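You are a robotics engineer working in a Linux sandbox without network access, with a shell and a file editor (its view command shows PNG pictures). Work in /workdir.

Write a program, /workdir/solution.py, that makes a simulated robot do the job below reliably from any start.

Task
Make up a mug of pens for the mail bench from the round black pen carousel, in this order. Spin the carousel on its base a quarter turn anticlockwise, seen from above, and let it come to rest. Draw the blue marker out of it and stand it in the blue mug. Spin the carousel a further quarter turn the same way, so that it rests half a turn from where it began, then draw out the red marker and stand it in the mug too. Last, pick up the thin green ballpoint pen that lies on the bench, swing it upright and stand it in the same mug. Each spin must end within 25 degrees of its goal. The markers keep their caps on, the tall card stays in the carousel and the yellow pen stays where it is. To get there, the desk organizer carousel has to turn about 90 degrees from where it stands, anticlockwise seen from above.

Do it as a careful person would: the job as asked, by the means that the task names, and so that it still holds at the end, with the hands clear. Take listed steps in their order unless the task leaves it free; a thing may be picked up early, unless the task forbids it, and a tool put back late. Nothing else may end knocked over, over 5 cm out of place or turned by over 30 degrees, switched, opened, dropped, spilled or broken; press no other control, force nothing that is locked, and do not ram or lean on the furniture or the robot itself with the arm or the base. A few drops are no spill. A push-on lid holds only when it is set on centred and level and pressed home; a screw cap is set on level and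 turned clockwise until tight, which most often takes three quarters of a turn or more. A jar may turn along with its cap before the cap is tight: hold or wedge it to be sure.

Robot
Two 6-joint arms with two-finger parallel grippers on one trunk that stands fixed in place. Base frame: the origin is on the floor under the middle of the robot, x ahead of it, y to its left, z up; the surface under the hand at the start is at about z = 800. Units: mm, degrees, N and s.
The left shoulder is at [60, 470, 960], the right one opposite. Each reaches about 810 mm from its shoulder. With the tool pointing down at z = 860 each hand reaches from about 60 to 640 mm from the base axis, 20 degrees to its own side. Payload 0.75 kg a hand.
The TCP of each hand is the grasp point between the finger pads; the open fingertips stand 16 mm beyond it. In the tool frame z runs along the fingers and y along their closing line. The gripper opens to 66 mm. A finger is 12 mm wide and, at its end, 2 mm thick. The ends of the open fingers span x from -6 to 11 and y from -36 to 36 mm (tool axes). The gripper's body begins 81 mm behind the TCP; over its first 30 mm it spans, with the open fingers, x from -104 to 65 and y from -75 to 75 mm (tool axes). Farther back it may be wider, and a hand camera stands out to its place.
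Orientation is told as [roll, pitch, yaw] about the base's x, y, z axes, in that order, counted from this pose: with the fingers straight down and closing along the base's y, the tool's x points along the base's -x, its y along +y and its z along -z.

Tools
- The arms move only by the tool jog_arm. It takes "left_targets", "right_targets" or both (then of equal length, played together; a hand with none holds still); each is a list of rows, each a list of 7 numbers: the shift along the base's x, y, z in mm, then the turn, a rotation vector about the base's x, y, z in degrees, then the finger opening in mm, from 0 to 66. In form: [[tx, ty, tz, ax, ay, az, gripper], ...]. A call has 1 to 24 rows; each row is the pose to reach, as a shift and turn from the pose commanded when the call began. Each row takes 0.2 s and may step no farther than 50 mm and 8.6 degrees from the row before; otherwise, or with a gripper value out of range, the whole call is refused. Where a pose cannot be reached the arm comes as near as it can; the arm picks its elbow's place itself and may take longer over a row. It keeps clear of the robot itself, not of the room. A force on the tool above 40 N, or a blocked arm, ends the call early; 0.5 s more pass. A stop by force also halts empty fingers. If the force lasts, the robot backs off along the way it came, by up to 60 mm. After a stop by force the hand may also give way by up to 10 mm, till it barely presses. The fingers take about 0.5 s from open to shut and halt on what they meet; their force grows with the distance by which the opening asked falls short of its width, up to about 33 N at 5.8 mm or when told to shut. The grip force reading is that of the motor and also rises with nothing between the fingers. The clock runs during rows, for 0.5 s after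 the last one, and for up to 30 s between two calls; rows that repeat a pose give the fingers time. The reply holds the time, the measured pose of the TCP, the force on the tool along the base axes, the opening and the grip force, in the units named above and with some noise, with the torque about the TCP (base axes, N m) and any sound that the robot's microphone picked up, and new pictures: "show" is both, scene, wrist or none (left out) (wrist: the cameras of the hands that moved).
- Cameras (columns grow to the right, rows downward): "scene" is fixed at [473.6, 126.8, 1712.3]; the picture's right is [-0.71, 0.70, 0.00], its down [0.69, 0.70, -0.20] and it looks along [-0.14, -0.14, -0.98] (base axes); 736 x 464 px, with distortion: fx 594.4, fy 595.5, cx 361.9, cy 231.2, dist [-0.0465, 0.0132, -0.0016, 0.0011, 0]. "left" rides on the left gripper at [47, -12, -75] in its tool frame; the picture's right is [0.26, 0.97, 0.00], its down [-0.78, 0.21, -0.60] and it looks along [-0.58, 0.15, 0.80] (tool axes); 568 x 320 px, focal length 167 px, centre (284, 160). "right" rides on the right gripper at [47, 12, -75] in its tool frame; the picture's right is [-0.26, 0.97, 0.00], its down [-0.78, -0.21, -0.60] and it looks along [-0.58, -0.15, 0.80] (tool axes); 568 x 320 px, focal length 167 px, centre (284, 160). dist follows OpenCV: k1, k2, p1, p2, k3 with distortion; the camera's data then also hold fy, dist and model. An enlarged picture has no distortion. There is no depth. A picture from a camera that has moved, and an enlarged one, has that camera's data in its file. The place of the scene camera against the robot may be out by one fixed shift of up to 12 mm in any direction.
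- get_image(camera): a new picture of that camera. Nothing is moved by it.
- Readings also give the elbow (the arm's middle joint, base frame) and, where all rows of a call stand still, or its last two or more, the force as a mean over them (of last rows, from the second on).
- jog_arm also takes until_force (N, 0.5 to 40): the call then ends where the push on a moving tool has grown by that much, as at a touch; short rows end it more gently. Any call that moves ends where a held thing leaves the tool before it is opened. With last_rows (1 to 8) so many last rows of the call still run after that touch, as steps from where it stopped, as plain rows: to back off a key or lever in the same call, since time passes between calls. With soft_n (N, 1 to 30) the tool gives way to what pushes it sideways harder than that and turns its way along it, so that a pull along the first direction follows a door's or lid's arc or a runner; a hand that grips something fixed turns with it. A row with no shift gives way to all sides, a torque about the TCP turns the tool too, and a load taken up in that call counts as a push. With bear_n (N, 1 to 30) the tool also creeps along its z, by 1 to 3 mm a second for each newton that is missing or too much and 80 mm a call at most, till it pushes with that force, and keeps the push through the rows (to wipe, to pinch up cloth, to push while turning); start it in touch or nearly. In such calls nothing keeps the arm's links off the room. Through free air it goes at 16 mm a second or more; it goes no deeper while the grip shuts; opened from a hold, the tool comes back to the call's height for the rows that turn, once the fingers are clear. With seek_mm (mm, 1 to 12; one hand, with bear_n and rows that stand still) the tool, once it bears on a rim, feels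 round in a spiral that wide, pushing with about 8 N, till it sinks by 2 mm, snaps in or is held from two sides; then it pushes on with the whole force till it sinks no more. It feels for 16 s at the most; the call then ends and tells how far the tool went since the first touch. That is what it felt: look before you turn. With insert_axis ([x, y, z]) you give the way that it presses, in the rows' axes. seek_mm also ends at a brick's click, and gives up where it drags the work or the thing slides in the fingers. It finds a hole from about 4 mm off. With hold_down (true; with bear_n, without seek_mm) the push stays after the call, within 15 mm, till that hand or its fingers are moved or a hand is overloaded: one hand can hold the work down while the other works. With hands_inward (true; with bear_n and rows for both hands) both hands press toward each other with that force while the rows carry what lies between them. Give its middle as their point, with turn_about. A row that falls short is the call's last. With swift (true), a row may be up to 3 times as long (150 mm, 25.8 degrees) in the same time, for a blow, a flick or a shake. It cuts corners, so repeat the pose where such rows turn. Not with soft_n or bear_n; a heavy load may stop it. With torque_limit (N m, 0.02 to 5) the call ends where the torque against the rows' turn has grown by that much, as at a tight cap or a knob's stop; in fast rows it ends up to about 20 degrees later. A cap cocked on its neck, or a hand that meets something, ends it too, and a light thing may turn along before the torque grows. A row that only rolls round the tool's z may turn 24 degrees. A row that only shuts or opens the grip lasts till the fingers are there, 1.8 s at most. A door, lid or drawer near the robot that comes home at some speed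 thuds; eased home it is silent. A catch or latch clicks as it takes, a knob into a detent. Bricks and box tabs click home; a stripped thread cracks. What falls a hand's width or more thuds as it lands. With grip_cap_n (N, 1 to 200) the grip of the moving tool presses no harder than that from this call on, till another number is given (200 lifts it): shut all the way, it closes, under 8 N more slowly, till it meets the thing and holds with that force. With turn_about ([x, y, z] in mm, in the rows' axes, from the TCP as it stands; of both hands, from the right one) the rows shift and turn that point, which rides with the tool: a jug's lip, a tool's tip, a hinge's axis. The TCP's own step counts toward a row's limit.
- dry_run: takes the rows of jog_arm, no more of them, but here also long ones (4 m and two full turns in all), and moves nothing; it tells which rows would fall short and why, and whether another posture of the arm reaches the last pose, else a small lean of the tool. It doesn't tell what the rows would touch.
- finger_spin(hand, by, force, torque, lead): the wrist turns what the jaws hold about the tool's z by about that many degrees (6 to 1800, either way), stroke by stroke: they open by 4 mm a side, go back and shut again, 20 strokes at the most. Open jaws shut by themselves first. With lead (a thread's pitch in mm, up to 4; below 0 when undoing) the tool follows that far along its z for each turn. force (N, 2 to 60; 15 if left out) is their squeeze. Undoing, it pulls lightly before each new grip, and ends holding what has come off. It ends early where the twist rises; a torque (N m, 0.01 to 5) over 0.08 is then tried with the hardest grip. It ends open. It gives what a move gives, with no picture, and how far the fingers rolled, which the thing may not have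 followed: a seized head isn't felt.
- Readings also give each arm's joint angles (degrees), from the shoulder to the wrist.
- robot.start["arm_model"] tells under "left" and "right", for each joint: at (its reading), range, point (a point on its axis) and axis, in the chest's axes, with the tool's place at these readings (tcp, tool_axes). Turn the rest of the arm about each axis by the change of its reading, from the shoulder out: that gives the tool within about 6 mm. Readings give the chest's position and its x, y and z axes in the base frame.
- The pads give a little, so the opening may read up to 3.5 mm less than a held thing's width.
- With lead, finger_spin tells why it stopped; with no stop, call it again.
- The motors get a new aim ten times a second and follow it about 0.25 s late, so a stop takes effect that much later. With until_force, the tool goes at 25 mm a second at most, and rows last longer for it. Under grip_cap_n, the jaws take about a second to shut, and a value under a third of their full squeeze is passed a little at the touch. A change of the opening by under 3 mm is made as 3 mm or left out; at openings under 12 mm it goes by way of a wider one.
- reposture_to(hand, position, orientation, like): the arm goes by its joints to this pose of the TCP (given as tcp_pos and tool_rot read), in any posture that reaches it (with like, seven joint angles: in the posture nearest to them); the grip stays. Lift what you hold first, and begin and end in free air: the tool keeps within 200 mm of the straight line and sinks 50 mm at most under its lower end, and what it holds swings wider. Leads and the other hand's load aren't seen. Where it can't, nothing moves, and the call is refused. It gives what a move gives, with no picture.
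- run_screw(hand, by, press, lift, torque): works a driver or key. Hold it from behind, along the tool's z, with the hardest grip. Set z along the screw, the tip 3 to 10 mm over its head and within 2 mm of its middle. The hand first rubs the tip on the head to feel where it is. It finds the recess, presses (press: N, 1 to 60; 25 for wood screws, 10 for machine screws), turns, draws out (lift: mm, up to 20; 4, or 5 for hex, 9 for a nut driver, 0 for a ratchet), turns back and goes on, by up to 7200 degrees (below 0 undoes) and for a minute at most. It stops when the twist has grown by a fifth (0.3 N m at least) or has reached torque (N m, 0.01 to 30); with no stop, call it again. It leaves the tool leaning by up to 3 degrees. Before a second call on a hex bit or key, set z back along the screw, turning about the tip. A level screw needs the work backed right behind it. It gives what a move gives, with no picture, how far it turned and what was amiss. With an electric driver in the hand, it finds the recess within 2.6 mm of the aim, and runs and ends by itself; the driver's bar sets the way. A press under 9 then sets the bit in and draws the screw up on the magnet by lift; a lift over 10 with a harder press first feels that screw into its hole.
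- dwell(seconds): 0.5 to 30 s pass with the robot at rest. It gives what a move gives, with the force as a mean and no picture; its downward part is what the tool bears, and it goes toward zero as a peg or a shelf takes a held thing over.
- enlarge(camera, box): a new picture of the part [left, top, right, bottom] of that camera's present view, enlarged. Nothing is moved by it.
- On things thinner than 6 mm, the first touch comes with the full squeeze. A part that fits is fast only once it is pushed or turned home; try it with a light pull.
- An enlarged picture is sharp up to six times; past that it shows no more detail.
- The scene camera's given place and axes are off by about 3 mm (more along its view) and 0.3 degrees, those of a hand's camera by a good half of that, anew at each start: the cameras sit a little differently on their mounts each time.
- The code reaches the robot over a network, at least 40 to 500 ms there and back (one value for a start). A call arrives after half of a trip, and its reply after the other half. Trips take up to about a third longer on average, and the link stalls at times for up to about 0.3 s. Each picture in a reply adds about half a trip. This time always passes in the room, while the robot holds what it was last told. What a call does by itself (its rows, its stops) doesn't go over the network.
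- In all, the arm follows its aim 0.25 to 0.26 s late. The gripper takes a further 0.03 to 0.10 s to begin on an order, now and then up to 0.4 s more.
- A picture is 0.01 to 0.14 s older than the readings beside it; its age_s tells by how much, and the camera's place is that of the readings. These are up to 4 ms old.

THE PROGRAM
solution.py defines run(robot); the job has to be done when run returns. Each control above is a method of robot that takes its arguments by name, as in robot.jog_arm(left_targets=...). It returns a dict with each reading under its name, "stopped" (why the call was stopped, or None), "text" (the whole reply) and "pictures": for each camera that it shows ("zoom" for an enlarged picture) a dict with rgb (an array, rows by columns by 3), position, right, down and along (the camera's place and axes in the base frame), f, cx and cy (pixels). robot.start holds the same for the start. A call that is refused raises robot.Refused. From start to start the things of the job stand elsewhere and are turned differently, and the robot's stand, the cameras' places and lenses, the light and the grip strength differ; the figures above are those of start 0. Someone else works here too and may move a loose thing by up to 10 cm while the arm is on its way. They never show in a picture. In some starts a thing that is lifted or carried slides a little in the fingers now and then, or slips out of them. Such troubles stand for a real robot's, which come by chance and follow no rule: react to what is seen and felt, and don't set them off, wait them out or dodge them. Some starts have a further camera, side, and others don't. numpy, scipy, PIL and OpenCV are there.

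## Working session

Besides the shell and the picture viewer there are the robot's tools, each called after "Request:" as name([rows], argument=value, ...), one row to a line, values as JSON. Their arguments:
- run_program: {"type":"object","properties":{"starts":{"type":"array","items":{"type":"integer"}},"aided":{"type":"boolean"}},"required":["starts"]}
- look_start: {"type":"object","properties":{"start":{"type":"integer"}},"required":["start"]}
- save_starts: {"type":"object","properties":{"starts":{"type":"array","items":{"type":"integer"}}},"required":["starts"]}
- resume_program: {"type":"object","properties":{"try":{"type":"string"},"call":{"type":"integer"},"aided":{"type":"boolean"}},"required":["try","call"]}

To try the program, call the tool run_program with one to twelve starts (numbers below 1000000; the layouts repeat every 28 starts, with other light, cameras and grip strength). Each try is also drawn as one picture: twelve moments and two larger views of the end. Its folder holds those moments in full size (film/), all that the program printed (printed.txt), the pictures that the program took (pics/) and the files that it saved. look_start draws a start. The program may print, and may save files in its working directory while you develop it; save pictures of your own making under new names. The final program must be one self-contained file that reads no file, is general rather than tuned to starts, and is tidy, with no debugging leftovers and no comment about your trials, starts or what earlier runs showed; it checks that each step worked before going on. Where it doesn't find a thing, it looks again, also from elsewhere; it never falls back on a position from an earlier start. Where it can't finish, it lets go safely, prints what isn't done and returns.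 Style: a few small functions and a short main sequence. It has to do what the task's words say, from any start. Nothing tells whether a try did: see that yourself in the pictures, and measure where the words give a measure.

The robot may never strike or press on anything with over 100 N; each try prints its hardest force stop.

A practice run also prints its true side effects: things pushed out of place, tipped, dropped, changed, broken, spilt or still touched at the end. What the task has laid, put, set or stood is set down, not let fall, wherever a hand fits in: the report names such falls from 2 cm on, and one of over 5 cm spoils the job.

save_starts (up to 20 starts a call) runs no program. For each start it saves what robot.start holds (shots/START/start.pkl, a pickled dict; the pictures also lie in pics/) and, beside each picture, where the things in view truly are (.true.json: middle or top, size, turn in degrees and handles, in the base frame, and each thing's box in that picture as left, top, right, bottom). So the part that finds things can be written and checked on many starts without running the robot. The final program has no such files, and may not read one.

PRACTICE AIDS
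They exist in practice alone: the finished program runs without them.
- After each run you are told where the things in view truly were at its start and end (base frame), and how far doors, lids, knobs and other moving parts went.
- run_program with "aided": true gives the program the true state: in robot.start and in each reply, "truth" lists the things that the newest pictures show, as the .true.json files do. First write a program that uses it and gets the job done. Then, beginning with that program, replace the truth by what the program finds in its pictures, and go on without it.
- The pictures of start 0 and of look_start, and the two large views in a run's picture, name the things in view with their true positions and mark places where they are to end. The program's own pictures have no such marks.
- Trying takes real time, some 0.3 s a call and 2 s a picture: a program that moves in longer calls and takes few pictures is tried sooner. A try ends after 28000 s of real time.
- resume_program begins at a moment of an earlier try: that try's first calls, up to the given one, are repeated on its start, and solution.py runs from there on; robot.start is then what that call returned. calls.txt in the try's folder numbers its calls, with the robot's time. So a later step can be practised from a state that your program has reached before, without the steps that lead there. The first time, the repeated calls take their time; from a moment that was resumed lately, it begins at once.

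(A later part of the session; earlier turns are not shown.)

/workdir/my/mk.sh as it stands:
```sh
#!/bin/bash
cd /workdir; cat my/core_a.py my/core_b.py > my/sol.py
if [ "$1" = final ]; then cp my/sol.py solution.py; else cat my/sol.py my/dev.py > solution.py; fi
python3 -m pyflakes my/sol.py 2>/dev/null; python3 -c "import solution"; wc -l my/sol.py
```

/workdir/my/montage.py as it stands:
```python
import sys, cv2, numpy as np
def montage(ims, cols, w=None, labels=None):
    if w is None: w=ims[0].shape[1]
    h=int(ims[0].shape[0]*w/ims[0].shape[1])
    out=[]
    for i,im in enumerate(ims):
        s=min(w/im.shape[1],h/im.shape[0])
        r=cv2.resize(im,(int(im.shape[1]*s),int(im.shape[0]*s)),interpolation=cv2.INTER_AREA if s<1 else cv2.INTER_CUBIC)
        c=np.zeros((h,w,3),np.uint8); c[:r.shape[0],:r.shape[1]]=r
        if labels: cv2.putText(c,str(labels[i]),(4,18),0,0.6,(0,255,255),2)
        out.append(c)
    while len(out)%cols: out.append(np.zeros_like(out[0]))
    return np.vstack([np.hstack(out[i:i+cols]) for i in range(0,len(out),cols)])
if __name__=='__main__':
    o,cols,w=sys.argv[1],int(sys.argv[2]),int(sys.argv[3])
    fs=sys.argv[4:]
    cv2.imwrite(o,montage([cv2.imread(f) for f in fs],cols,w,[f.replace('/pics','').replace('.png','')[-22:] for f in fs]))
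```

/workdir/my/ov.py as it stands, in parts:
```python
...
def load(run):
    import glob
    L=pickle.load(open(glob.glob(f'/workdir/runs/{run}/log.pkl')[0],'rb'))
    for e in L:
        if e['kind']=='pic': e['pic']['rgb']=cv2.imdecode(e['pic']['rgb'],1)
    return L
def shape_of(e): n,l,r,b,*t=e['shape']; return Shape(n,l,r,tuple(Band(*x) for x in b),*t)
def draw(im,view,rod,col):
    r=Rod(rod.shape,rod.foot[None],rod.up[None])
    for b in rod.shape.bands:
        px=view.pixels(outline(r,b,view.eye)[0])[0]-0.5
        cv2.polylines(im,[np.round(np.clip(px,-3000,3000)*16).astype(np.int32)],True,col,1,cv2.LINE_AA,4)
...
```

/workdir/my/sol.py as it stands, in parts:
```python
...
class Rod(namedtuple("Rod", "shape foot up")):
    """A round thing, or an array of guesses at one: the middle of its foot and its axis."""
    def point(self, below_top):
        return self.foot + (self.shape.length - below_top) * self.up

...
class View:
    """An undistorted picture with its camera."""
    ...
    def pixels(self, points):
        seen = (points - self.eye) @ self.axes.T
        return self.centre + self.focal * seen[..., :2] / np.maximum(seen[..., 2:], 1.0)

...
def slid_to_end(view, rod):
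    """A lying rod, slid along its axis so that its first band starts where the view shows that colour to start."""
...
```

```bash
cd /workdir; for r in runs/018_*; do echo "$r $(grep -m2 'scene carousel' $r/printed.txt | tail -1 | cut -c40-75)"; grep -A2 ">stand_in_mug" $r/printed.txt | grep route | cut -c8-140; grep "find  *scene green\|aim  *left  green" $r/printed.txt | cut -c1-100 | tail -n +2; done
```

```text
runs/018_start101 =0.55 foot [538.6 -43.1 800. ] up% [
route [ 445.4   22.9 1182.8] -> [ 437.2  266.6 1184.2] [ 75.6  -9.  -64.9] -> [ 477.   181.7 1184.6]
route [ 509.    49.2 1220.2] -> [ 457.1  291.8 1217.5] [ 82.7  -9.6 -55.4] -> [ 453.6  178.8 1204.7]
route [273.4 163.4 877.6] -> [ 392.7  200.2 1069.4] [ 60.8 -26.4 -74.9] -> [ 421.8  205.3 1137. ]
  [173] find          scene green pen   s=0.76 foot [288.1 277.1 805. ] up% [ -9.6 -99.5   0. ] 
  [177] aim           left  green pen   s=0.81 foot [288.7 288.2 805. ] up% [-11.4 -99.4   0. ] 
  [182] aim           left  green pen   s=0.81 foot [287.8 287.5 805. ] up% [-11.7 -99.3   0. ] 
runs/018_start1010 =0.68 foot [571.1 -32.6 800. ] up% [
route [ 495.3   17.5 1185.3] -> [ 464.3  389.2 1184.8] [ 69.5 -41.4 -58.9] -> [ 497.1  287.8 1183.4]
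route [ 555.9   42.2 1220.2] -> [ 364.   399.8 1217.9] [ 85.2 -20.5 -48.3] -> [ 480.5  304.7 1203.8]
route [340.9 172.6 880.9] -> [ 393.4  248.2 1126.6] [ 35.    7.4 -93.4] -> [ 432.9  289.1 1136.6]
  [189] find          scene green pen   s=0.71 foot [445.3 167.5 805. ] up% [-99.8  -5.5   0. ] 
  [193] aim           left  green pen   s=0.71 foot [480.4 181.  805. ] up% [-99.9  -5.2   0. ] 
  [195] aim           left  green pen   s=0.75 foot [500.6 181.5 805. ] up% [-99.9  -4.9   0. ] 
  [198] aim           left  green pen   s=0.67 foot [467.5 177.6 805. ] up% [-99.9  -4.9   0. ] 
runs/018_start1111 =0.37 foot [582.8 -29.2 800. ] up% [
route [ 492.    19.  1194.3] -> [ 456.3  327.2 1193.7] [ 74.1 -28.  -61. ] -> [ 485.4  278.6 1185.4]
route [ 568.    60.4 1227.3] -> [ 452.6  340.2 1219.8] [ 86.2 -30.3 -40.6] -> [ 472.1  271.8 1203.3]
route [299.8 113.2 877.1] -> [ 434.6  286.6 1118.6] [ 34.8  25.  -90.4] -> [ 445.6  298.8 1135.7]
  [194] find          scene green pen   s=0.53 foot [297.6 135.  805. ] up% [ 14.3 -99.    0. ] 
  [198] aim           left  green pen   s=0.72 foot [319.1 -37.1 805. ] up% [-11.5  99.3   0. ] 
  [201] aim           left  green pen   s=0.68 foot [317.2 -10.9 805. ] up% [-12.2  99.2   0. ] 
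runs/018_start1212 =0.75 foot [525.2 -39.4 800. ] up% [
route [ 455.9   34.9 1195.6] -> [ 467.7  248.7 1186.5] [ 44.  -71.9 -53.8] -> [ 464.2  269.6 1183.6]
route [ 513.6   57.6 1234.4] -> [ 424.7  247.8 1232.9] [ 79.7 -27.8 -53.6] -> [ 454.8  260.7 1202.4]
route [299.4  85.3 878.7] -> [ 406.5  265.1 1137.9] [ 19.2  19.9 -96.1] -> [ 417.9  264.2 1136.8]
  [181] find          scene green pen   s=0.79 foot [292.   89.7 805. ] up% [  -2.8 -100.     0. ] 
  [185] aim           left  green pen   s=0.90 foot [299.2 -42.1 805. ] up% [ -0.3 100.    0. ] 
  [187] aim           left  green pen   s=0.91 foot [302.6 -40.1 805. ] up% [ -0.8 100.    0. ] 
runs/018_start202 =0.60 foot [523.7  19.1 800. ] up% [
route [ 440.3   67.7 1187.7] -> [ 421.   300.3 1186.8] [ 75.7 -17.7 -62.9] -> [ 477.4  293.1 1185.4]
route [ 499.2   97.7 1219.3] -> [ 457.1  291.8 1216.3] [ 78.1  13.8 -60.9] -> [ 471.6  288.1 1202.2]
route [299.8 191.  877.4] -> [ 361.   246.  1008.5] [ 34.5 -26.2 -90.1] -> [ 416.6  288.3 1137. ]
  [174] find          scene green pen   s=0.71 foot [276.2 319.9 805. ] up% [ 13.2 -99.1   0. ] 
  [178] aim           left  green pen   s=0.87 foot [286.5 311.8 805. ] up% [ 11.3 -99.4   0. ] 
  [181] aim           left  green pen   s=0.86 foot [285.7 312.3 805. ] up% [ 10.8 -99.4   0. ] 
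runs/018_start303 =0.29 foot [525.2 -33.5 800. ] up% [
route [ 444.4   22.9 1200.5] -> [ 456.3  195.9 1195.8] [ 74.5 -26.4 -61.3] -> [ 467.   231.5 1185.2]
route [ 508.4   51.5 1229.8] -> [ 448.9  259.8 1227.2] [ 73.3 -46.4 -49.7] -> [ 452.7  230.  1203.9]
route [363.7 283.1 884.9] -> [ 222.3  309.2 1167.4] [-10.4 -19.1 -97.6] -> [ 426.7  222.2 1136.4]
  [170] find          scene green pen   s=0.27 foot [508.5 366.9 805. ] up% [100.    0.4   0. ] 
  [176] aim           left  green pen   s=0.79 foot [357.4 154.6 805. ] up% [ 3.7 99.9  0. ] 
  [178] aim           left  green pen   s=0.76 foot [359.4 156.5 805. ] up% [ 4.1 99.9  0. ] 
runs/018_start404 =0.44 foot [574.1 -28.2 800. ] up% [
route [ 484.6   26.7 1189.4] -> [ 437.2  266.6 1188.6] [ 76.9 -11.  -63. ] -> [ 500.7  299.9 1185.7]
route [ 551.3   42.4 1220.1] -> [ 470.8  419.6 1214.9] [ 84.1 -30.4 -44.8] -> [ 490.9  291.  1203.9]
route [308.7  40.3 870.3] -> [ 354.2  172.5 1026. ] [ 71.2 -34.9 -60.9] -> [ 440.4  309.5 1135.3]
  [195] find          scene green pen   s=0.46 foot [364.4 122.  805. ] up% [-63.  -77.6   0. ] 
  [199] aim           left  green pen   s=0.87 foot [407.5 137.1 805. ] up% [-67.6 -73.7   0. ] 
  [203] aim           left  green pen   s=0.86 foot [416.2 150.3 805. ] up% [-67.3 -74.    0. ] 
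  [208] aim           left  green pen   s=0.81 foot [394.3 126.5 805. ] up% [-67.9 -73.4   0. ] 
runs/018_start505 =0.64 foot [582.  -33.2 800. ] up% [
route [ 495.6   27.4 1190.2] -> [ 437.2  266.6 1188.9] [ 76.4  -7.9 -64. ] -> [ 533.7  225.5 1184.5]
route [ 568.9   60.6 1222.4] -> [ 449.7  300.  1218.5] [ 85.9 -32.3 -39.6] -> [ 512.1  224.4 1204.6]
route [320.4  66.3 874.9] -> [400.8 138.9 999.5] [ 12.2  13.1 -98.4] -> [ 495.2  254.4 1136.9]
  [195] find          scene green pen   s=0.72 foot [317.7  77.3 805. ] up% [ 20. -98.   0.] 
  [199] aim           left  green pen   s=0.91 foot [349.3 -57.9 805. ] up% [-20.7  97.8   0. ] 
  [201] aim           left  green pen   s=0.90 foot [349.  -56.6 805. ] up% [-20.9  97.8   0. ] 
runs/018_start606 =0.77 foot [578.8 -21.5 800. ] up% [
route [ 492.5   15.  1191.4] -> [ 437.2  266.6 1190.1] [ 76.1 -13.6 -63.5] -> [ 549.1  297.9 1185.7]
route [ 563.3   42.9 1228.6] -> [ 239.3  460.  1226. ] [ 86.9  -3.9 -49.2] -> [ 533.   300.7 1204.1]
route [313.5 189.  880.7] -> [ 464.6  251.3 1064. ] [  0.5   9.2 -99.6] -> [ 510.6  282.7 1136.5]
  [187] find          scene green pen   s=0.89 foot [309.9 215.7 805. ] up% [ 26.3 -96.5   0. ] 
  [191] aim           left  green pen   s=0.75 foot [348.   68.9 805. ] up% [-27.6  96.1   0. ] 
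  [194] aim           left  green pen   s=0.73 foot [348.9  68.6 805. ] up% [-27.8  96.1   0. ] 
runs/018_start707 =0.70 foot [526.   20.1 800. ] up% [
route [ 448.5   56.8 1185.1] -> [ 387.8  368.6 1185.2] [ 78.1  -6.1 -62.2] -> [ 459.9  335.3 1185.2]
route [ 530.7  115.8 1236.5] -> [ 451.4  285.6 1226.6] [ 81.5 -18.8 -54.8] -> [ 439.4  330.  1204.4]
route [276.2 161.3 873.3] -> [ 340.7  270.3 1034.3] [ 43.5 -44.6 -78.2] -> [ 423.   354.9 1136.5]
  [219] find          scene green pen   s=0.62 foot [278.9 148.9 805. ] up% [22.6 97.4  0. ] 
  [223] aim           left  green pen   s=0.74 foot [290.8 279.2 805. ] up% [-11.6 -99.3   0. ] 
  [226] aim           left  green pen   s=0.69 foot [291.1 282.5 805. ] up% [-10.7 -99.4   0. ] 
runs/018_start808 =0.43 foot [526.9 -32.7 800. ] up% [
route [ 447.1   23.4 1182.9] -> [ 437.2  266.6 1184.2] [ 75.6  -9.4 -64.8] -> [ 454.8  228.2 1184.6]
route [ 502.2   48.6 1223.4] -> [ 457.1  291.8 1219.6] [ 78.5   0.8 -62. ] -> [ 446.9  228.3 1201.5]
route [343.9 100.6 876.8] -> [ 211.5  286.6 1021.2] [ 91.1  -8.1 -40.3] -> [ 394.6  247.  1135. ]
  [177] find          scene green pen   s=0.47 foot [334.4 220.8 805. ] up% [  3.5 -99.9   0. ] 
  [181] aim           left  green pen   s=0.88 foot [336.1 254.3 805. ] up% [  5.1 -99.9   0. ] 
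  [184] aim           left  green pen   s=0.84 foot [340.1 219.3 805. ] up% [  5.1 -99.9   0. ] 
runs/018_start909 =0.62 foot [527.6  18.8 800. ] up% [
route [ 435.7   69.9 1185. ] -> [ 464.3  389.2 1185.2] [ 68.8 -42.7 -58.6] -> [ 477.   284.9 1185.2]
route [ 493.    97.9 1220.9] -> [ 457.1  291.8 1217.7] [ 79.2   4.6 -60.9] -> [ 471.5  282.8 1202.2]
route [298.6 146.3 875.8] -> [350.2 214.3 997.1] [ 19.4 -16.5 -96.7] -> [ 427.1  276.  1137. ]
  [175] find          scene green pen   s=0.69 foot [279.7 273.4 805. ] up% [  8.  -99.7   0. ] 
  [179] aim           left  green pen   s=0.89 foot [283.6 288.4 805. ] up% [ 11.3 -99.4   0. ] 
  [182] aim           left  green pen   s=0.88 foot [284.9 271.3 805. ] up% [ 11.1 -99.4   0. ] 
```

```bash
cd /workdir; python3 - <<'EOF'
import sys; sys.path.insert(0,'my')
from ov import *
ims=[];labs=[]
for run,calls in (('018_start1010',(193,195,198)),('018_start404',(199,203,208)),('018_start808',(181,184)),('018_start1111',(198,201)),('018_start909',(179,182))):
    L=load(run)
    for e in L:
        if e['kind']=='pic' and e['call'] in calls:
            im=e['pic']['rgb'][...,::-1].copy(); v=View(e['pic']); lab=f"{run[9:]} {e['call']}"
            for f in L:
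                if f['kind']=='fit' and f['call']==e['call']:
                    r=Rod(shape_of(f),f['foot'],f['up']); draw(im,v,r,(0,255,255)); lab+=f" {f['score']:.2f}"
                    r2=slid_to_end(v,r); p=v.pixels(r2.point(7.5)); cv2.circle(im,tuple(int(x) for x in p),5,(0,0,255),2); lab+=f" slid {(r2.foot-r.foot)@r.up:.0f}"
            ims.append(im); labs.append(lab)
cv2.imwrite('/tmp/ov.png',montage(ims,3,600,labs))
EOF
for s in 1010 404 808 1111 909; do grep -A1 "aim  *left  green\|>grasp" runs/018_start$s/printed.txt | tail -12 | grep -v "^--" | cut -c1-130; echo; done
```

```text
  [139] t=220.3 >grasp
       gap 14.3 tcp [552.1, 45.2, 1016.2] J [33.4, 29.1, 0.0, 80.6, 78.9, 25.3, -88.5]
  [193] aim           left  green pen   s=0.71 foot [480.4 181.  805. ] up% [-99.9  -5.2   0. ] 
       slid by 14.0
  [195] aim           left  green pen   s=0.75 foot [500.6 181.5 805. ] up% [-99.9  -4.9   0. ] 
       slid by 35.0
  [198] aim           left  green pen   s=0.67 foot [467.5 177.6 805. ] up% [-99.9  -4.9   0. ] 
       slid by 3.0
  [201] t=335.6 >grasp
       gap 8.5 tcp [344.4, 168.0, 816.8] J [56.7, 20.7, 0.0, 117.0, -39.3, 34.9, -88.8]

  [143] t=203.2 >grasp
       gap 13.1 tcp [549.0, 44.9, 1017.2] J [33.9, 28.3, 0.0, 83.8, 92.1, 23.7, -104.4]
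  [199] aim           left  green pen   s=0.87 foot [407.5 137.1 805. ] up% [-67.6 -73.7   0. ] 
       slid by 16.0
  [203] aim           left  green pen   s=0.86 foot [416.2 150.3 805. ] up% [-67.3 -74.    0. ] 
       slid by 32.0
  [208] aim           left  green pen   s=0.81 foot [394.3 126.5 805. ] up% [-67.9 -73.4   0. ] 
       slid by 2.0
  [211] t=322.4 >grasp
       gap 8.3 tcp [310.3, 35.3, 818.9] J [68.0, 45.5, 0.0, 69.0, -20.8, 76.3, -58.0]

       gap 14.8 tcp [444.4, 27.9, 1003.5] J [39.7, 19.7, 0.0, 94.0, 71.7, 29.8, -81.8]
  [126] t=200.7 >grasp
       gap 14.0 tcp [499.8, 51.6, 1019.4] J [33.2, 23.6, 0.0, 85.7, 69.5, 35.7, -82.0]
  [181] aim           left  green pen   s=0.88 foot [336.1 254.3 805. ] up% [  5.1 -99.9   0. ] 
       slid by 34.0
  [184] aim           left  green pen   s=0.84 foot [340.1 219.3 805. ] up% [  5.1 -99.9   0. ] 
       slid by 1.0
  [186] t=320.2 >grasp
       gap 8.6 tcp [342.1, 95.1, 817.5] J [57.0, 44.3, 0.0, 70.7, -9.4, 81.7, -27.7]

       gap 14.3 tcp [489.8, 20.7, 1009.7] J [37.5, 25.7, 0.0, 83.7, 66.8, 31.1, -79.8]
  [141] t=203.1 >grasp
       gap 14.7 tcp [562.2, 60.8, 1022.8] J [44.7, 26.8, 0.0, 83.6, -83.5, 18.4, 90.8]
  [198] aim           left  green pen   s=0.72 foot [319.1 -37.1 805. ] up% [-11.5  99.3   0. ] 
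       slid by 28.0
  [201] aim           left  green pen   s=0.68 foot [317.2 -10.9 805. ] up% [-12.2  99.2   0. ] 
       slid by 1.0
  [204] t=317.4 >grasp
       gap 8.4 tcp [301.8, 107.8, 817.2] J [50.2, 20.3, 0.0, 117.9, 35.0, 23.7, 116.9]

       gap 16.6 tcp [433.5, 71.0, 1001.5] J [36.1, 13.7, 0.0, 104.8, 83.1, 31.1, -97.4]
  [124] t=194.1 >grasp
       gap 15.7 tcp [488.9, 100.4, 1015.1] J [24.4, 24.5, 0.0, 86.4, 72.6, 56.7, -95.5]
  [179] aim           left  green pen   s=0.89 foot [283.6 288.4 805. ] up% [ 11.3 -99.4   0. ] 
       slid by 16.0
  [182] aim           left  green pen   s=0.88 foot [284.9 271.3 805. ] up% [ 11.1 -99.4   0. ] 
       slid by 1.0
  [187] t=306.0 >grasp
       gap 8.4 tcp [302.1, 141.4, 816.2] J [58.5, 36.9, 0.0, 86.5, -10.3, 78.2, -20.9]
```

View /tmp/ov.png

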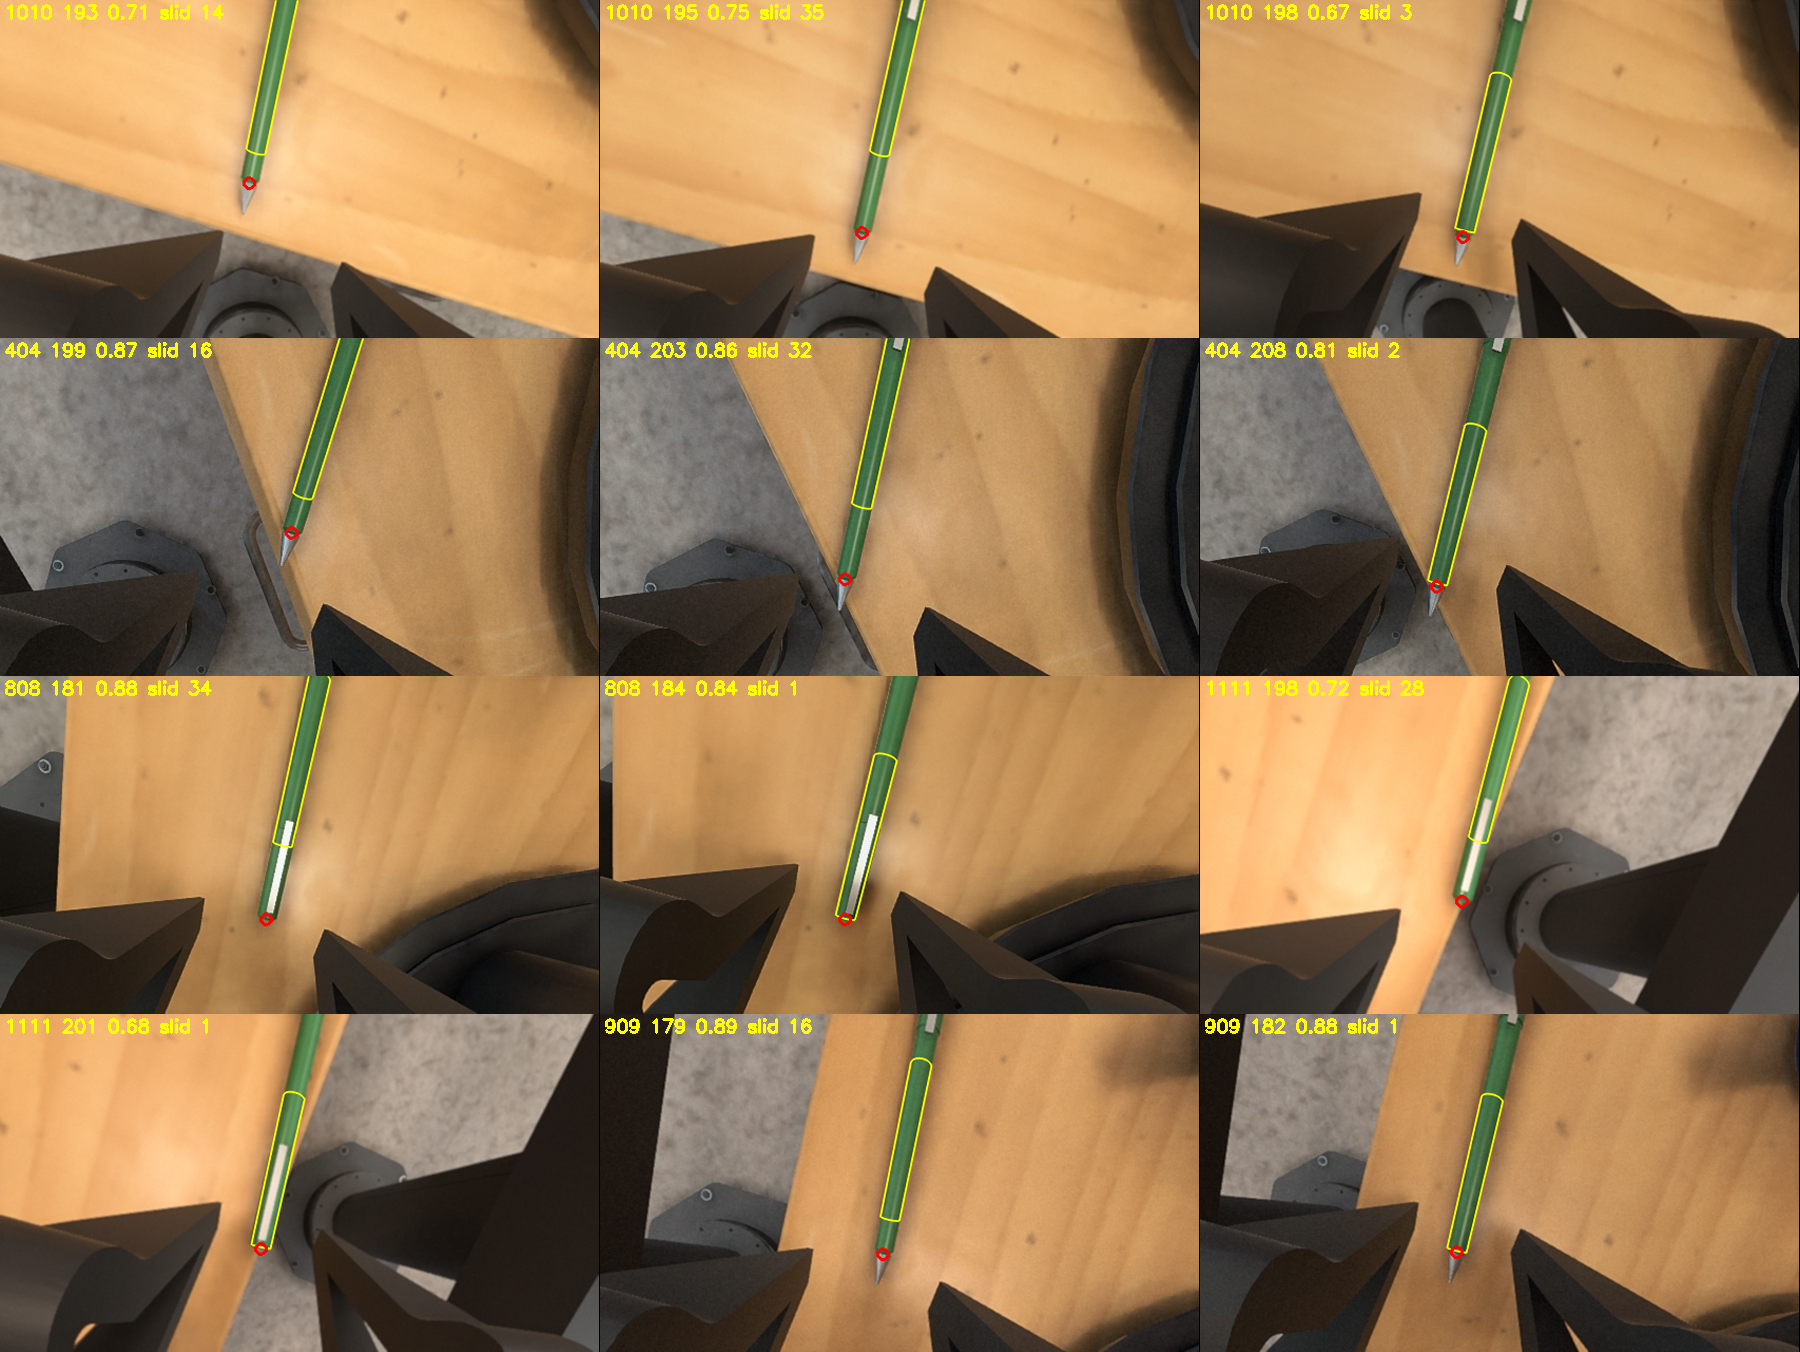

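```bash
cd /workdir; my/mk.sh; echo "STEPS = STEPS[:1]" >> solution.py
```

```text
928 my/sol.py
```

Request:
run_program(starts=[707,202,11,27,47,43], aided=true)

```text
start 707: the program ran to its end; ended at 54 s after 29 calls; force stops 0; side effects: marker pen was dragged, not carried; marker pen was dragged, not carried; picture: runs/019_start707/film.png
truly, at the start (base frame, mm): desk organizer carousel middle [558.0, 19.0, 900.0], turned to 0.0 degrees (shut 0.0, open 360.0); marker pen middle [590.0, 110.0, 914.0], turned 180.0 degrees; mug top [418.0, 343.0, 807.0], turned -173.0 degrees; marker pen middle [560.0, -70.0, 914.0], turned 180.0 degrees; ballpoint pen middle [301.0, 222.0, 805.0], turned 78.0 degrees; rate chart middle [499.0, 20.0, 999.0], turned 90.0 degrees; ballpoint pen middle [297.0, -55.0, 805.0], turned -180.0 degrees; mug middle [400.0, 341.0, 847.0], turned -173.0 degrees; marker cap middle [560.0, -70.0, 1001.0], turned 180.0 degrees; marker cap middle [590.0, 110.0, 1001.0], turned 180.0 degrees; desk organizer middle [530.0, 20.0, 810.0], turned 90.0 degrees; clipped report middle [590.0, 360.0, 801.0], turned -180.0 degrees; parcel middle [600.0, -240.0, 830.0], turned -94.0 degrees; mail bench middle drawer middle [441.0, 50.0, 675.0], slid to 0.0 (shut 0.0, open 357.0); envelope middle [370.0, -450.0, 801.0], turned 90.0 degrees
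truly, at the end (base frame, mm): desk organizer carousel middle [532.0, 47.0, 900.0], turned to 90.9 degrees (shut 0.0, open 360.0); marker pen middle [441.0, 77.0, 914.0], turned -89.0 degrees; mug top [418.0, 343.0, 807.0], turned -173.0 degrees; marker pen middle [622.0, 51.0, 914.0], turned -89.0 degrees; ballpoint pen middle [301.0, 222.0, 805.0], turned 78.0 degrees; envelope middle [370.0, -450.0, 801.0], turned 90.0 degrees; mug middle [400.0, 341.0, 847.0], turned -173.0 degrees; envelope middle [370.0, 650.0, 801.0], turned 90.0 degrees; weighing dish middle [390.0, -650.0, 821.0], turned 90.0 degrees
truly, parts that move: desk organizer carousel turns from 0 (shut) to 360 (open) degrees: 0 at the start, 0 to 90.9 on the way, 90.9 at the end; mail bench middle drawer slides from 0 (shut) to 357 (open) mm: 0 at the start, 0 to 0 on the way, 0 at the end
527.5  18.9 800. ] up% [  0.   0. 100.] | foot err [-4.5 -0.1  0. ] top err [-4.5 -0.1  0. ]
  [21] <genexpr>     scene carousel    s=0.54 foot [527.5  18.9 800. ] up% [  0.   0. 100.] | foot err [-4.5 -0.1  0. ] top err [-4.5 -0.1  0. ]
  [21] angle 67 true [66.8]
  [24] <genexpr>     scene carousel    s=0.53 foot [527.1  19.3 800. ] up% [  0.   0. 100.] | foot err [-4.9  0.3  0. ] top err [-4.9  0.3  0. ]
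  [24] <genexpr>     scene carousel    s=0.53 foot [527.1  19.3 800. ] up% [  0.   0. 100.] | foot err [-4.9  0.3  0. ] top err [-4.9  0.3  0. ]
  [24] angle 91 true [90.9]
  [28] <genexpr>     scene carousel    s=0.52 foot [527.2  19.3 800. ] up% [  0.   0. 100.] 
  [28] <genexpr>     scene carousel    s=0.52 foot [527.1  19.4 800. ] up% [  0.   0. 100.] 
  [29] angle 91 true [90.9]
Done: the carousel is half a turn round, and both markers and the green pen stand in the mug.

start 202: the program ran to its end; ended at 43 s after 29 calls; force stops 0; side effects: marker pen was dragged, not carried; marker pen was dragged, not carried; picture: runs/019_start202/film.png
truly, at the start (base frame, mm): desk organizer carousel middle [558.0, 19.0, 900.0], turned to 0.0 degrees (shut 0.0, open 360.0); marker pen middle [590.0, 110.0, 914.0], turned -180.0 degrees; mug top [438.0, 286.0, 807.0], turned -78.0 degrees; marker pen middle [560.0, -70.0, 914.0], turned -180.0 degrees; ballpoint pen middle [292.0, 258.0, 805.0], turned 98.0 degrees; mug middle [442.0, 269.0, 847.0], turned -78.0 degrees; weighing dish middle [390.0, -650.0, 821.0], turned 90.0 degrees; open mailing carton middle [390.0, -830.0, 835.0], turned -90.0 degrees; rate chart middle [499.0, 20.0, 999.0], turned 90.0 degrees; marker cap middle [590.0, 110.0, 1001.0], turned -180.0 degrees; envelope middle [370.0, -450.0, 801.0], turned 90.0 degrees; seed packet middle [600.0, -700.0, 801.0], turned -94.0 degrees; seed packet middle [600.0, -610.0, 801.0], turned -90.0 degrees; seed packet middle [600.0, -790.0, 801.0], turned -86.0 degrees; clipped report middle [590.0, 360.0, 801.0], turned -180.0 degrees; desk organizer middle [530.0, 20.0, 810.0], turned 90.0 degrees
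truly, at the end (base frame, mm): desk organizer carousel middle [531.0, 48.0, 900.0], turned to 90.0 degrees (shut 0.0, open 360.0); marker pen middle [440.0, 80.0, 914.0], turned -90.0 degrees; mug top [438.0, 286.0, 807.0], turned -78.0 degrees; marker pen middle [620.0, 50.0, 914.0], turned -90.0 degrees; ballpoint pen middle [292.0, 258.0, 805.0], turned 98.0 degrees; envelope middle [370.0, -450.0, 801.0], turned 90.0 degrees; envelope middle [370.0, 650.0, 801.0], turned 90.0 degrees; mug middle [442.0, 269.0, 847.0], turned -78.0 degrees; weighing dish middle [390.0, -650.0, 821.0], turned 90.0 degrees; parcel middle [610.0, -420.0, 835.0], turned -84.0 degrees
truly, parts that move: desk organizer carousel turns from 0 (shut) to 360 (open) degrees: 0 at the start, 0 to 90 on the way, 90 at the end; postal scale tare key slides from 0 (shut) to 3 (open) mm: -0 at the start, -0 to -0 on the way, -0 at the end
524.3  19.  800. ] up% [  0.   0. 100.] | foot err [-5.7 -1.   0. ] top err [-5.7 -1.   0. ]
  [21] <genexpr>     scene carousel    s=0.63 foot [524.3  19.  800. ] up% [  0.   0. 100.] | foot err [-5.7 -1.   0. ] top err [-5.7 -1.   0. ]
  [21] angle 70 true [69.7]
  [24] <genexpr>     scene carousel    s=0.56 foot [523.2  18.1 800. ] up% [  0.   0. 100.] | foot err [-6.8 -1.9  0. ] top err [-6.8 -1.9  0. ]
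  [24] <genexpr>     scene carousel    s=0.56 foot [523.2  18.1 800. ] up% [  0.   0. 100.] | foot err [-6.8 -1.9  0. ] top err [-6.8 -1.9  0. ]
  [24] angle 90 true [90.0]
  [28] <genexpr>     scene carousel    s=0.54 foot [523.9  18.7 800. ] up% [  0.   0. 100.] 
  [28] <genexpr>     scene carousel    s=0.54 foot [523.9  18.7 800. ] up% [  0.   0. 100.] 
  [29] angle 90 true [90.0]
Done: the carousel is half a turn round, and both markers and the green pen stand in the mug.

start 11: the program ran to its end; ended at 45 s after 29 calls; force stops 0; side effects: marker pen was dragged, not carried; marker pen was dragged, not carried; picture: runs/019_start11/film.png
truly, at the start (base frame, mm): desk organizer carousel middle [608.0, -31.0, 900.0], turned to 0.0 degrees (shut 0.0, open 360.0); marker pen middle [640.0, 60.0, 914.0], turned -180.0 degrees; mug top [410.0, 223.0, 807.0], turned 112.0 degrees; marker pen middle [610.0, -120.0, 914.0], turned -180.0 degrees; ballpoint pen middle [342.0, 49.0, 805.0], turned 85.0 degrees; mug middle [403.0, 240.0, 847.0], turned 112.0 degrees; weighing dish middle [440.0, -700.0, 821.0], turned 90.0 degrees; rate chart middle [549.0, -30.0, 999.0], turned 90.0 degrees; open mailing carton middle [440.0, -880.0, 835.0], turned -90.0 degrees; ballpoint pen middle [347.0, -105.0, 805.0], turned -180.0 degrees; marker cap middle [640.0, 60.0, 1001.0], turned -180.0 degrees; envelope middle [420.0, -500.0, 801.0], turned 90.0 degrees; desk organizer middle [580.0, -30.0, 810.0], turned 90.0 degrees; marker cap middle [610.0, -120.0, 1001.0], turned -180.0 degrees; mail bench middle drawer middle [491.0, 0.0, 675.0], slid to 0.0 (shut 0.0, open 357.0); clipped report middle [640.0, 310.0, 801.0], turned -180.0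 degrees
truly, at the end (base frame, mm): desk organizer carousel middle [581.0, -3.0, 900.0], turned to 96.6 degrees (shut 0.0, open 360.0); marker pen middle [487.0, 18.0, 914.0], turned -83.0 degrees; mug top [410.0, 223.0, 807.0], turned 112.0 degrees; marker pen middle [669.0, 10.0, 914.0], turned -83.0 degrees; ballpoint pen middle [342.0, 49.0, 805.0], turned 85.0 degrees; envelope middle [420.0, -500.0, 801.0], turned 90.0 degrees; envelope middle [420.0, 600.0, 801.0], turned 90.0 degrees; mug middle [403.0, 240.0, 847.0], turned 112.0 degrees; ballpoint pen middle [347.0, -105.0, 805.0], turned -180.0 degrees
truly, parts that move: desk organizer carousel turns from 0 (shut) to 360 (open) degrees: 0 at the start, 0 to 96.6 on the way, 96.6 at the end; mail bench middle drawer slides from 0 (shut) to 357 (open) mm: 0 at the start, 0 to 0 on the way, 0 at the end; mail bench right drawer slides from 0 (shut) to 357 (open) mm: 0 at the start, 0 to 0 on the way, 0 at the end
579.6 -26.7 800. ] up% [  0.   0. 100.] | foot err [-3.4  4.3  0. ] top err [-3.4  4.3  0. ]
  [21] <genexpr>     scene carousel    s=0.56 foot [579.6 -26.7 800. ] up% [  0.   0. 100.] | foot err [-3.4  4.3  0. ] top err [-3.4  4.3  0. ]
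  [21] angle 72 true [72.9]
  [24] <genexpr>     scene carousel    s=0.47 foot [579.9 -27.  800. ] up% [  0.   0. 100.] | foot err [-3.1  4.   0. ] top err [-3.1  4.   0. ]
  [24] <genexpr>     scene carousel    s=0.47 foot [579.9 -27.  800. ] up% [  0.   0. 100.] | foot err [-3.1  4.   0. ] top err [-3.1  4.   0. ]
  [24] angle 96 true [96.6]
  [28] <genexpr>     scene carousel    s=0.48 foot [579.9 -26.9 800. ] up% [  0.   0. 100.] 
  [28] <genexpr>     scene carousel    s=0.48 foot [579.9 -26.9 800. ] up% [  0.   0. 100.] 
  [29] angle 97 true [96.6]
Done: the carousel is half a turn round, and both markers and the green pen stand in the mug.

start 27: the program ran to its end; ended at 35 s after 25 calls; force stops 0; side effects: marker pen was dragged, not carried; marker pen was dragged, not carried; picture: runs/019_start27/film.png
truly, at the start (base frame, mm): desk organizer carousel middle [558.0, 19.0, 900.0], turned to 0.0 degrees (shut 0.0, open 360.0); marker pen middle [590.0, 110.0, 914.0], turned -180.0 degrees; marker pen middle [560.0, -70.0, 914.0], turned -180.0 degrees; ballpoint pen middle [287.0, 181.0, 805.0], turned 75.0 degrees; rate chart middle [499.0, 20.0, 999.0], turned 90.0 degrees; ballpoint pen middle [297.0, -55.0, 805.0], turned -180.0 degrees; marker cap middle [560.0, -70.0, 1001.0], turned -180.0 degrees; marker cap middle [590.0, 110.0, 1001.0], turned -180.0 degrees; mug middle [435.0, 369.0, 847.0], turned 103.0 degrees; desk organizer middle [530.0, 20.0, 810.0], turned 90.0 degrees; parcel middle [600.0, -240.0, 830.0], turned -94.0 degrees; mail bench middle drawer middle [441.0, 50.0, 675.0], slid to 0.0 (shut 0.0, open 357.0)
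truly, at the end (base frame, mm): desk organizer carousel middle [533.0, 48.0, 900.0], turned to 86.3 degrees (shut 0.0, open 360.0); marker pen middle [444.0, 86.0, 914.0], turned -94.0 degrees; marker pen middle [622.0, 44.0, 914.0], turned -94.0 degrees; ballpoint pen middle [287.0, 181.0, 805.0], turned 75.0 degrees; envelope middle [370.0, -450.0, 801.0], turned 90.0 degrees; mug middle [435.0, 369.0, 847.0], turned 103.0 degrees; envelope middle [370.0, 650.0, 801.0], turned 90.0 degrees; weighing dish middle [390.0, -650.0, 821.0], turned 90.0 degrees; parcel middle [610.0, -420.0, 835.0], turned -84.0 degrees
truly, parts that move: desk organizer carousel turns from 0 (shut) to 360 (open) degrees: 0 at the start, 0 to 86.3 on the way, 86.3 at the end; mail bench middle drawer slides from 0 (shut) to 357 (open) mm: 0 at the start, 0 to 0 on the way, 0 at the end; postage meter start key slides from 0 (shut) to 3 (open) mm: -0 at the start, -0 to -0 on the way, -0 at the end
527.4  18.9 800. ] up% [  0.   0. 100.] | foot err [-2.6 -1.1  0. ] top err [-2.6 -1.1  0. ]
  [17] <genexpr>     scene carousel    s=0.58 foot [527.5  18.9 800. ] up% [  0.   0. 100.] | foot err [-2.5 -1.1  0. ] top err [-2.5 -1.1  0. ]
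  [17] angle 68 true [70.0]
  [20] <genexpr>     scene carousel    s=0.59 foot [527.5  18.9 800. ] up% [  0.   0. 100.] | foot err [-2.5 -1.1  0. ] top err [-2.5 -1.1  0. ]
  [20] <genexpr>     scene carousel    s=0.59 foot [527.5  18.9 800. ] up% [  0.   0. 100.] | foot err [-2.5 -1.1  0. ] top err [-2.5 -1.1  0. ]
  [20] angle 86 true [86.3]
  [24] <genexpr>     scene carousel    s=0.58 foot [527.4  18.9 800. ] up% [  0.   0. 100.] 
  [24] <genexpr>     scene carousel    s=0.58 foot [527.4  19.  800. ] up% [  0.   0. 100.] 
  [25] angle 85 true [86.3]
Done: the carousel is half a turn round, and both markers and the green pen stand in the mug.

start 47: the program ran to its end; ended at 50 s after 28 calls; force stops 0; side effects: marker pen was dragged, not carried; marker pen was dragged, not carried; picture: runs/019_start47/film.png
truly, at the start (base frame, mm): desk organizer carousel middle [608.0, -31.0, 900.0], turned to 0.0 degrees (shut 0.0, open 360.0); marker pen middle [640.0, 60.0, 914.0], turned -180.0 degrees; mug top [441.0, 273.0, 807.0], turned -98.0 degrees; marker pen middle [610.0, -120.0, 914.0], turned -180.0 degrees; ballpoint pen middle [311.0, 54.0, 805.0], turned -82.0 degrees; mug middle [438.0, 255.0, 847.0], turned -98.0 degrees; ballpoint pen middle [347.0, -105.0, 805.0], turned -180.0 degrees; rate chart middle [549.0, -30.0, 999.0], turned 90.0 degrees; marker cap middle [640.0, 60.0, 1001.0], turned -180.0 degrees; marker cap middle [610.0, -120.0, 1001.0], turned -180.0 degrees; desk organizer middle [580.0, -30.0, 810.0], turned 90.0 degrees; clipped report middle [640.0, 310.0, 801.0], turned -180.0 degrees; mail bench middle drawer middle [491.0, 0.0, 675.0], slid to 0.0 (shut 0.0, open 357.0); parcel middle [650.0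, -290.0, 830.0], turned -94.0 degrees; envelope middle [420.0, -500.0, 801.0], turned 90.0 degrees
truly, at the end (base frame, mm): desk organizer carousel middle [614.0, -23.0, 900.0], turned to 92.0 degrees (shut 0.0, open 360.0); marker pen middle [520.0, 1.0, 914.0], turned -85.0 degrees; mug top [441.0, 273.0, 807.0], turned -98.0 degrees; marker pen middle [702.0, -13.0, 914.0], turned -85.0 degrees; ballpoint pen middle [311.0, 54.0, 805.0], turned -82.0 degrees; envelope middle [420.0, -500.0, 801.0], turned 90.0 degrees; envelope middle [420.0, 600.0, 801.0], turned 90.0 degrees; mug middle [438.0, 255.0, 847.0], turned -98.0 degrees; ballpoint pen middle [347.0, -105.0, 805.0], turned -180.0 degrees
truly, parts that move: desk organizer carousel turns from 0 (shut) to 360 (open) degrees: 0 at the start, -6.2 to 92 on the way, 92 at the end; mail bench middle drawer slides from 0 (shut) to 357 (open) mm: 0 at the start, 0 to 0 on the way, 0 at the end; postage meter ink cover turns from 0 (shut) to 100 (open) degrees: -0 at the start, -0 to -0 on the way, -0 at the end
612.5 -57.1 800. ] up% [  0.   0. 100.] | foot err [-2.5 -6.1  0. ] top err [-2.5 -6.1  0. ]
  [20] <genexpr>     scene carousel    s=0.29 foot [612.5 -57.1 800. ] up% [  0.   0. 100.] | foot err [-2.5 -6.1  0. ] top err [-2.5 -6.1  0. ]
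  [20] angle 64 true [62.2]
  [23] <genexpr>     scene carousel    s=0.29 foot [613.3 -56.5 800. ] up% [  0.   0. 100.] | foot err [-1.7 -5.5  0. ] top err [-1.7 -5.5  0. ]
  [23] <genexpr>     scene carousel    s=0.29 foot [613.3 -56.5 800. ] up% [  0.   0. 100.] | foot err [-1.7 -5.5  0. ] top err [-1.7 -5.5  0. ]
  [23] angle 95 true [92.0]
  [27] <genexpr>     scene carousel    s=0.29 foot [613.3 -56.5 800. ] up% [  0.   0. 100.] 
  [27] <genexpr>     scene carousel    s=0.29 foot [613.2 -56.5 800. ] up% [  0.   0. 100.] 
  [28] angle 95 true [92.0]
Done: the carousel is half a turn round, and both markers and the green pen stand in the mug.

start 43: the program ran to its end; ended at 39 s after 26 calls; force stops 0; side effects: marker pen was dragged, not carried; marker pen was dragged, not carried; picture: runs/019_start43/film.png
truly, at the start (base frame, mm): desk organizer carousel middle [558.0, -81.0, 900.0], turned to 0.0 degrees (shut 0.0, open 360.0); marker pen middle [590.0, 10.0, 914.0], turned 180.0 degrees; mug top [450.0, 130.0, 807.0], turned 90.0 degrees; marker pen middle [560.0, -170.0, 914.0], turned 180.0 degrees; ballpoint pen middle [331.0, 165.0, 805.0], turned 131.0 degrees; rate chart middle [499.0, -80.0, 999.0], turned 90.0 degrees; ballpoint pen middle [297.0, -155.0, 805.0], turned -180.0 degrees; mug middle [450.0, 148.0, 847.0], turned 90.0 degrees; marker cap middle [560.0, -170.0, 1001.0], turned 180.0 degrees; marker cap middle [590.0, 10.0, 1001.0], turned 180.0 degrees; desk organizer middle [530.0, -80.0, 810.0], turned 90.0 degrees
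truly, at the end (base frame, mm): desk organizer carousel middle [533.0, -52.0, 900.0], turned to 85.9 degrees (shut 0.0, open 360.0); marker pen middle [445.0, -14.0, 914.0], turned -94.0 degrees; mug top [450.0, 130.0, 807.0], turned 90.0 degrees; marker pen middle [622.0, -57.0, 914.0], turned -94.0 degrees; ballpoint pen middle [331.0, 165.0, 805.0], turned 131.0 degrees; envelope middle [370.0, 550.0, 801.0], turned 90.0 degrees; envelope middle [370.0, -550.0, 801.0], turned 90.0 degrees; ballpoint pen middle [297.0, -155.0, 805.0], turned -180.0 degrees; rate chart middle [528.0, -111.0, 999.0], turned 176.0 degrees; marker cap middle [445.0, -14.0, 1001.0], turned -94.0 degrees; parcel middle [600.0, -340.0, 830.0], turned -94.0 degrees
truly, parts that move: desk organizer carousel turns from 0 (shut) to 360 (open) degrees: 0 at the start, 0 to 85.9 on the way, 85.9 at the end; mail bench middle drawer slides from 0 (shut) to 357 (open) mm: 0 at the start, 0 to 0 on the way, 0 at the end
  0.   0. 100.] | foot err [-11.9  -5.6   0. ] top err [-11.9  -5.6   0. ]
  [18] <genexpr>     scene carousel    s=0.49 foot [518.1 -85.6 800. ] up% [  0.   0. 100.] | foot err [-11.9  -5.6   0. ] top err [-11.9  -5.6   0. ]
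  [18] angle 63 true [62.7]
  [21] <genexpr>     scene carousel    s=0.54 foot [517.9 -85.6 800. ] up% [  0.   0. 100.] | foot err [-12.1  -5.6   0. ] top err [-12.1  -5.6   0. ]
  [21] <genexpr>     scene carousel    s=0.54 foot [517.9 -85.6 800. ] up% [  0.   0. 100.] | foot err [-12.1  -5.6   0. ] top err [-12.1  -5.6   0. ]
  [21] angle 86 true [85.6]
  [25] <genexpr>     scene carousel    s=0.58 foot [517.9 -85.4 800. ] up% [  0.   0. 100.] 
  [25] <genexpr>     scene carousel    s=0.58 foot [517.9 -85.4 800. ] up% [  0.   0. 100.] 
  [26] angle 87 true [85.9]
Done: the carousel is half a turn round, and both markers and the green pen stand in the mug.
```

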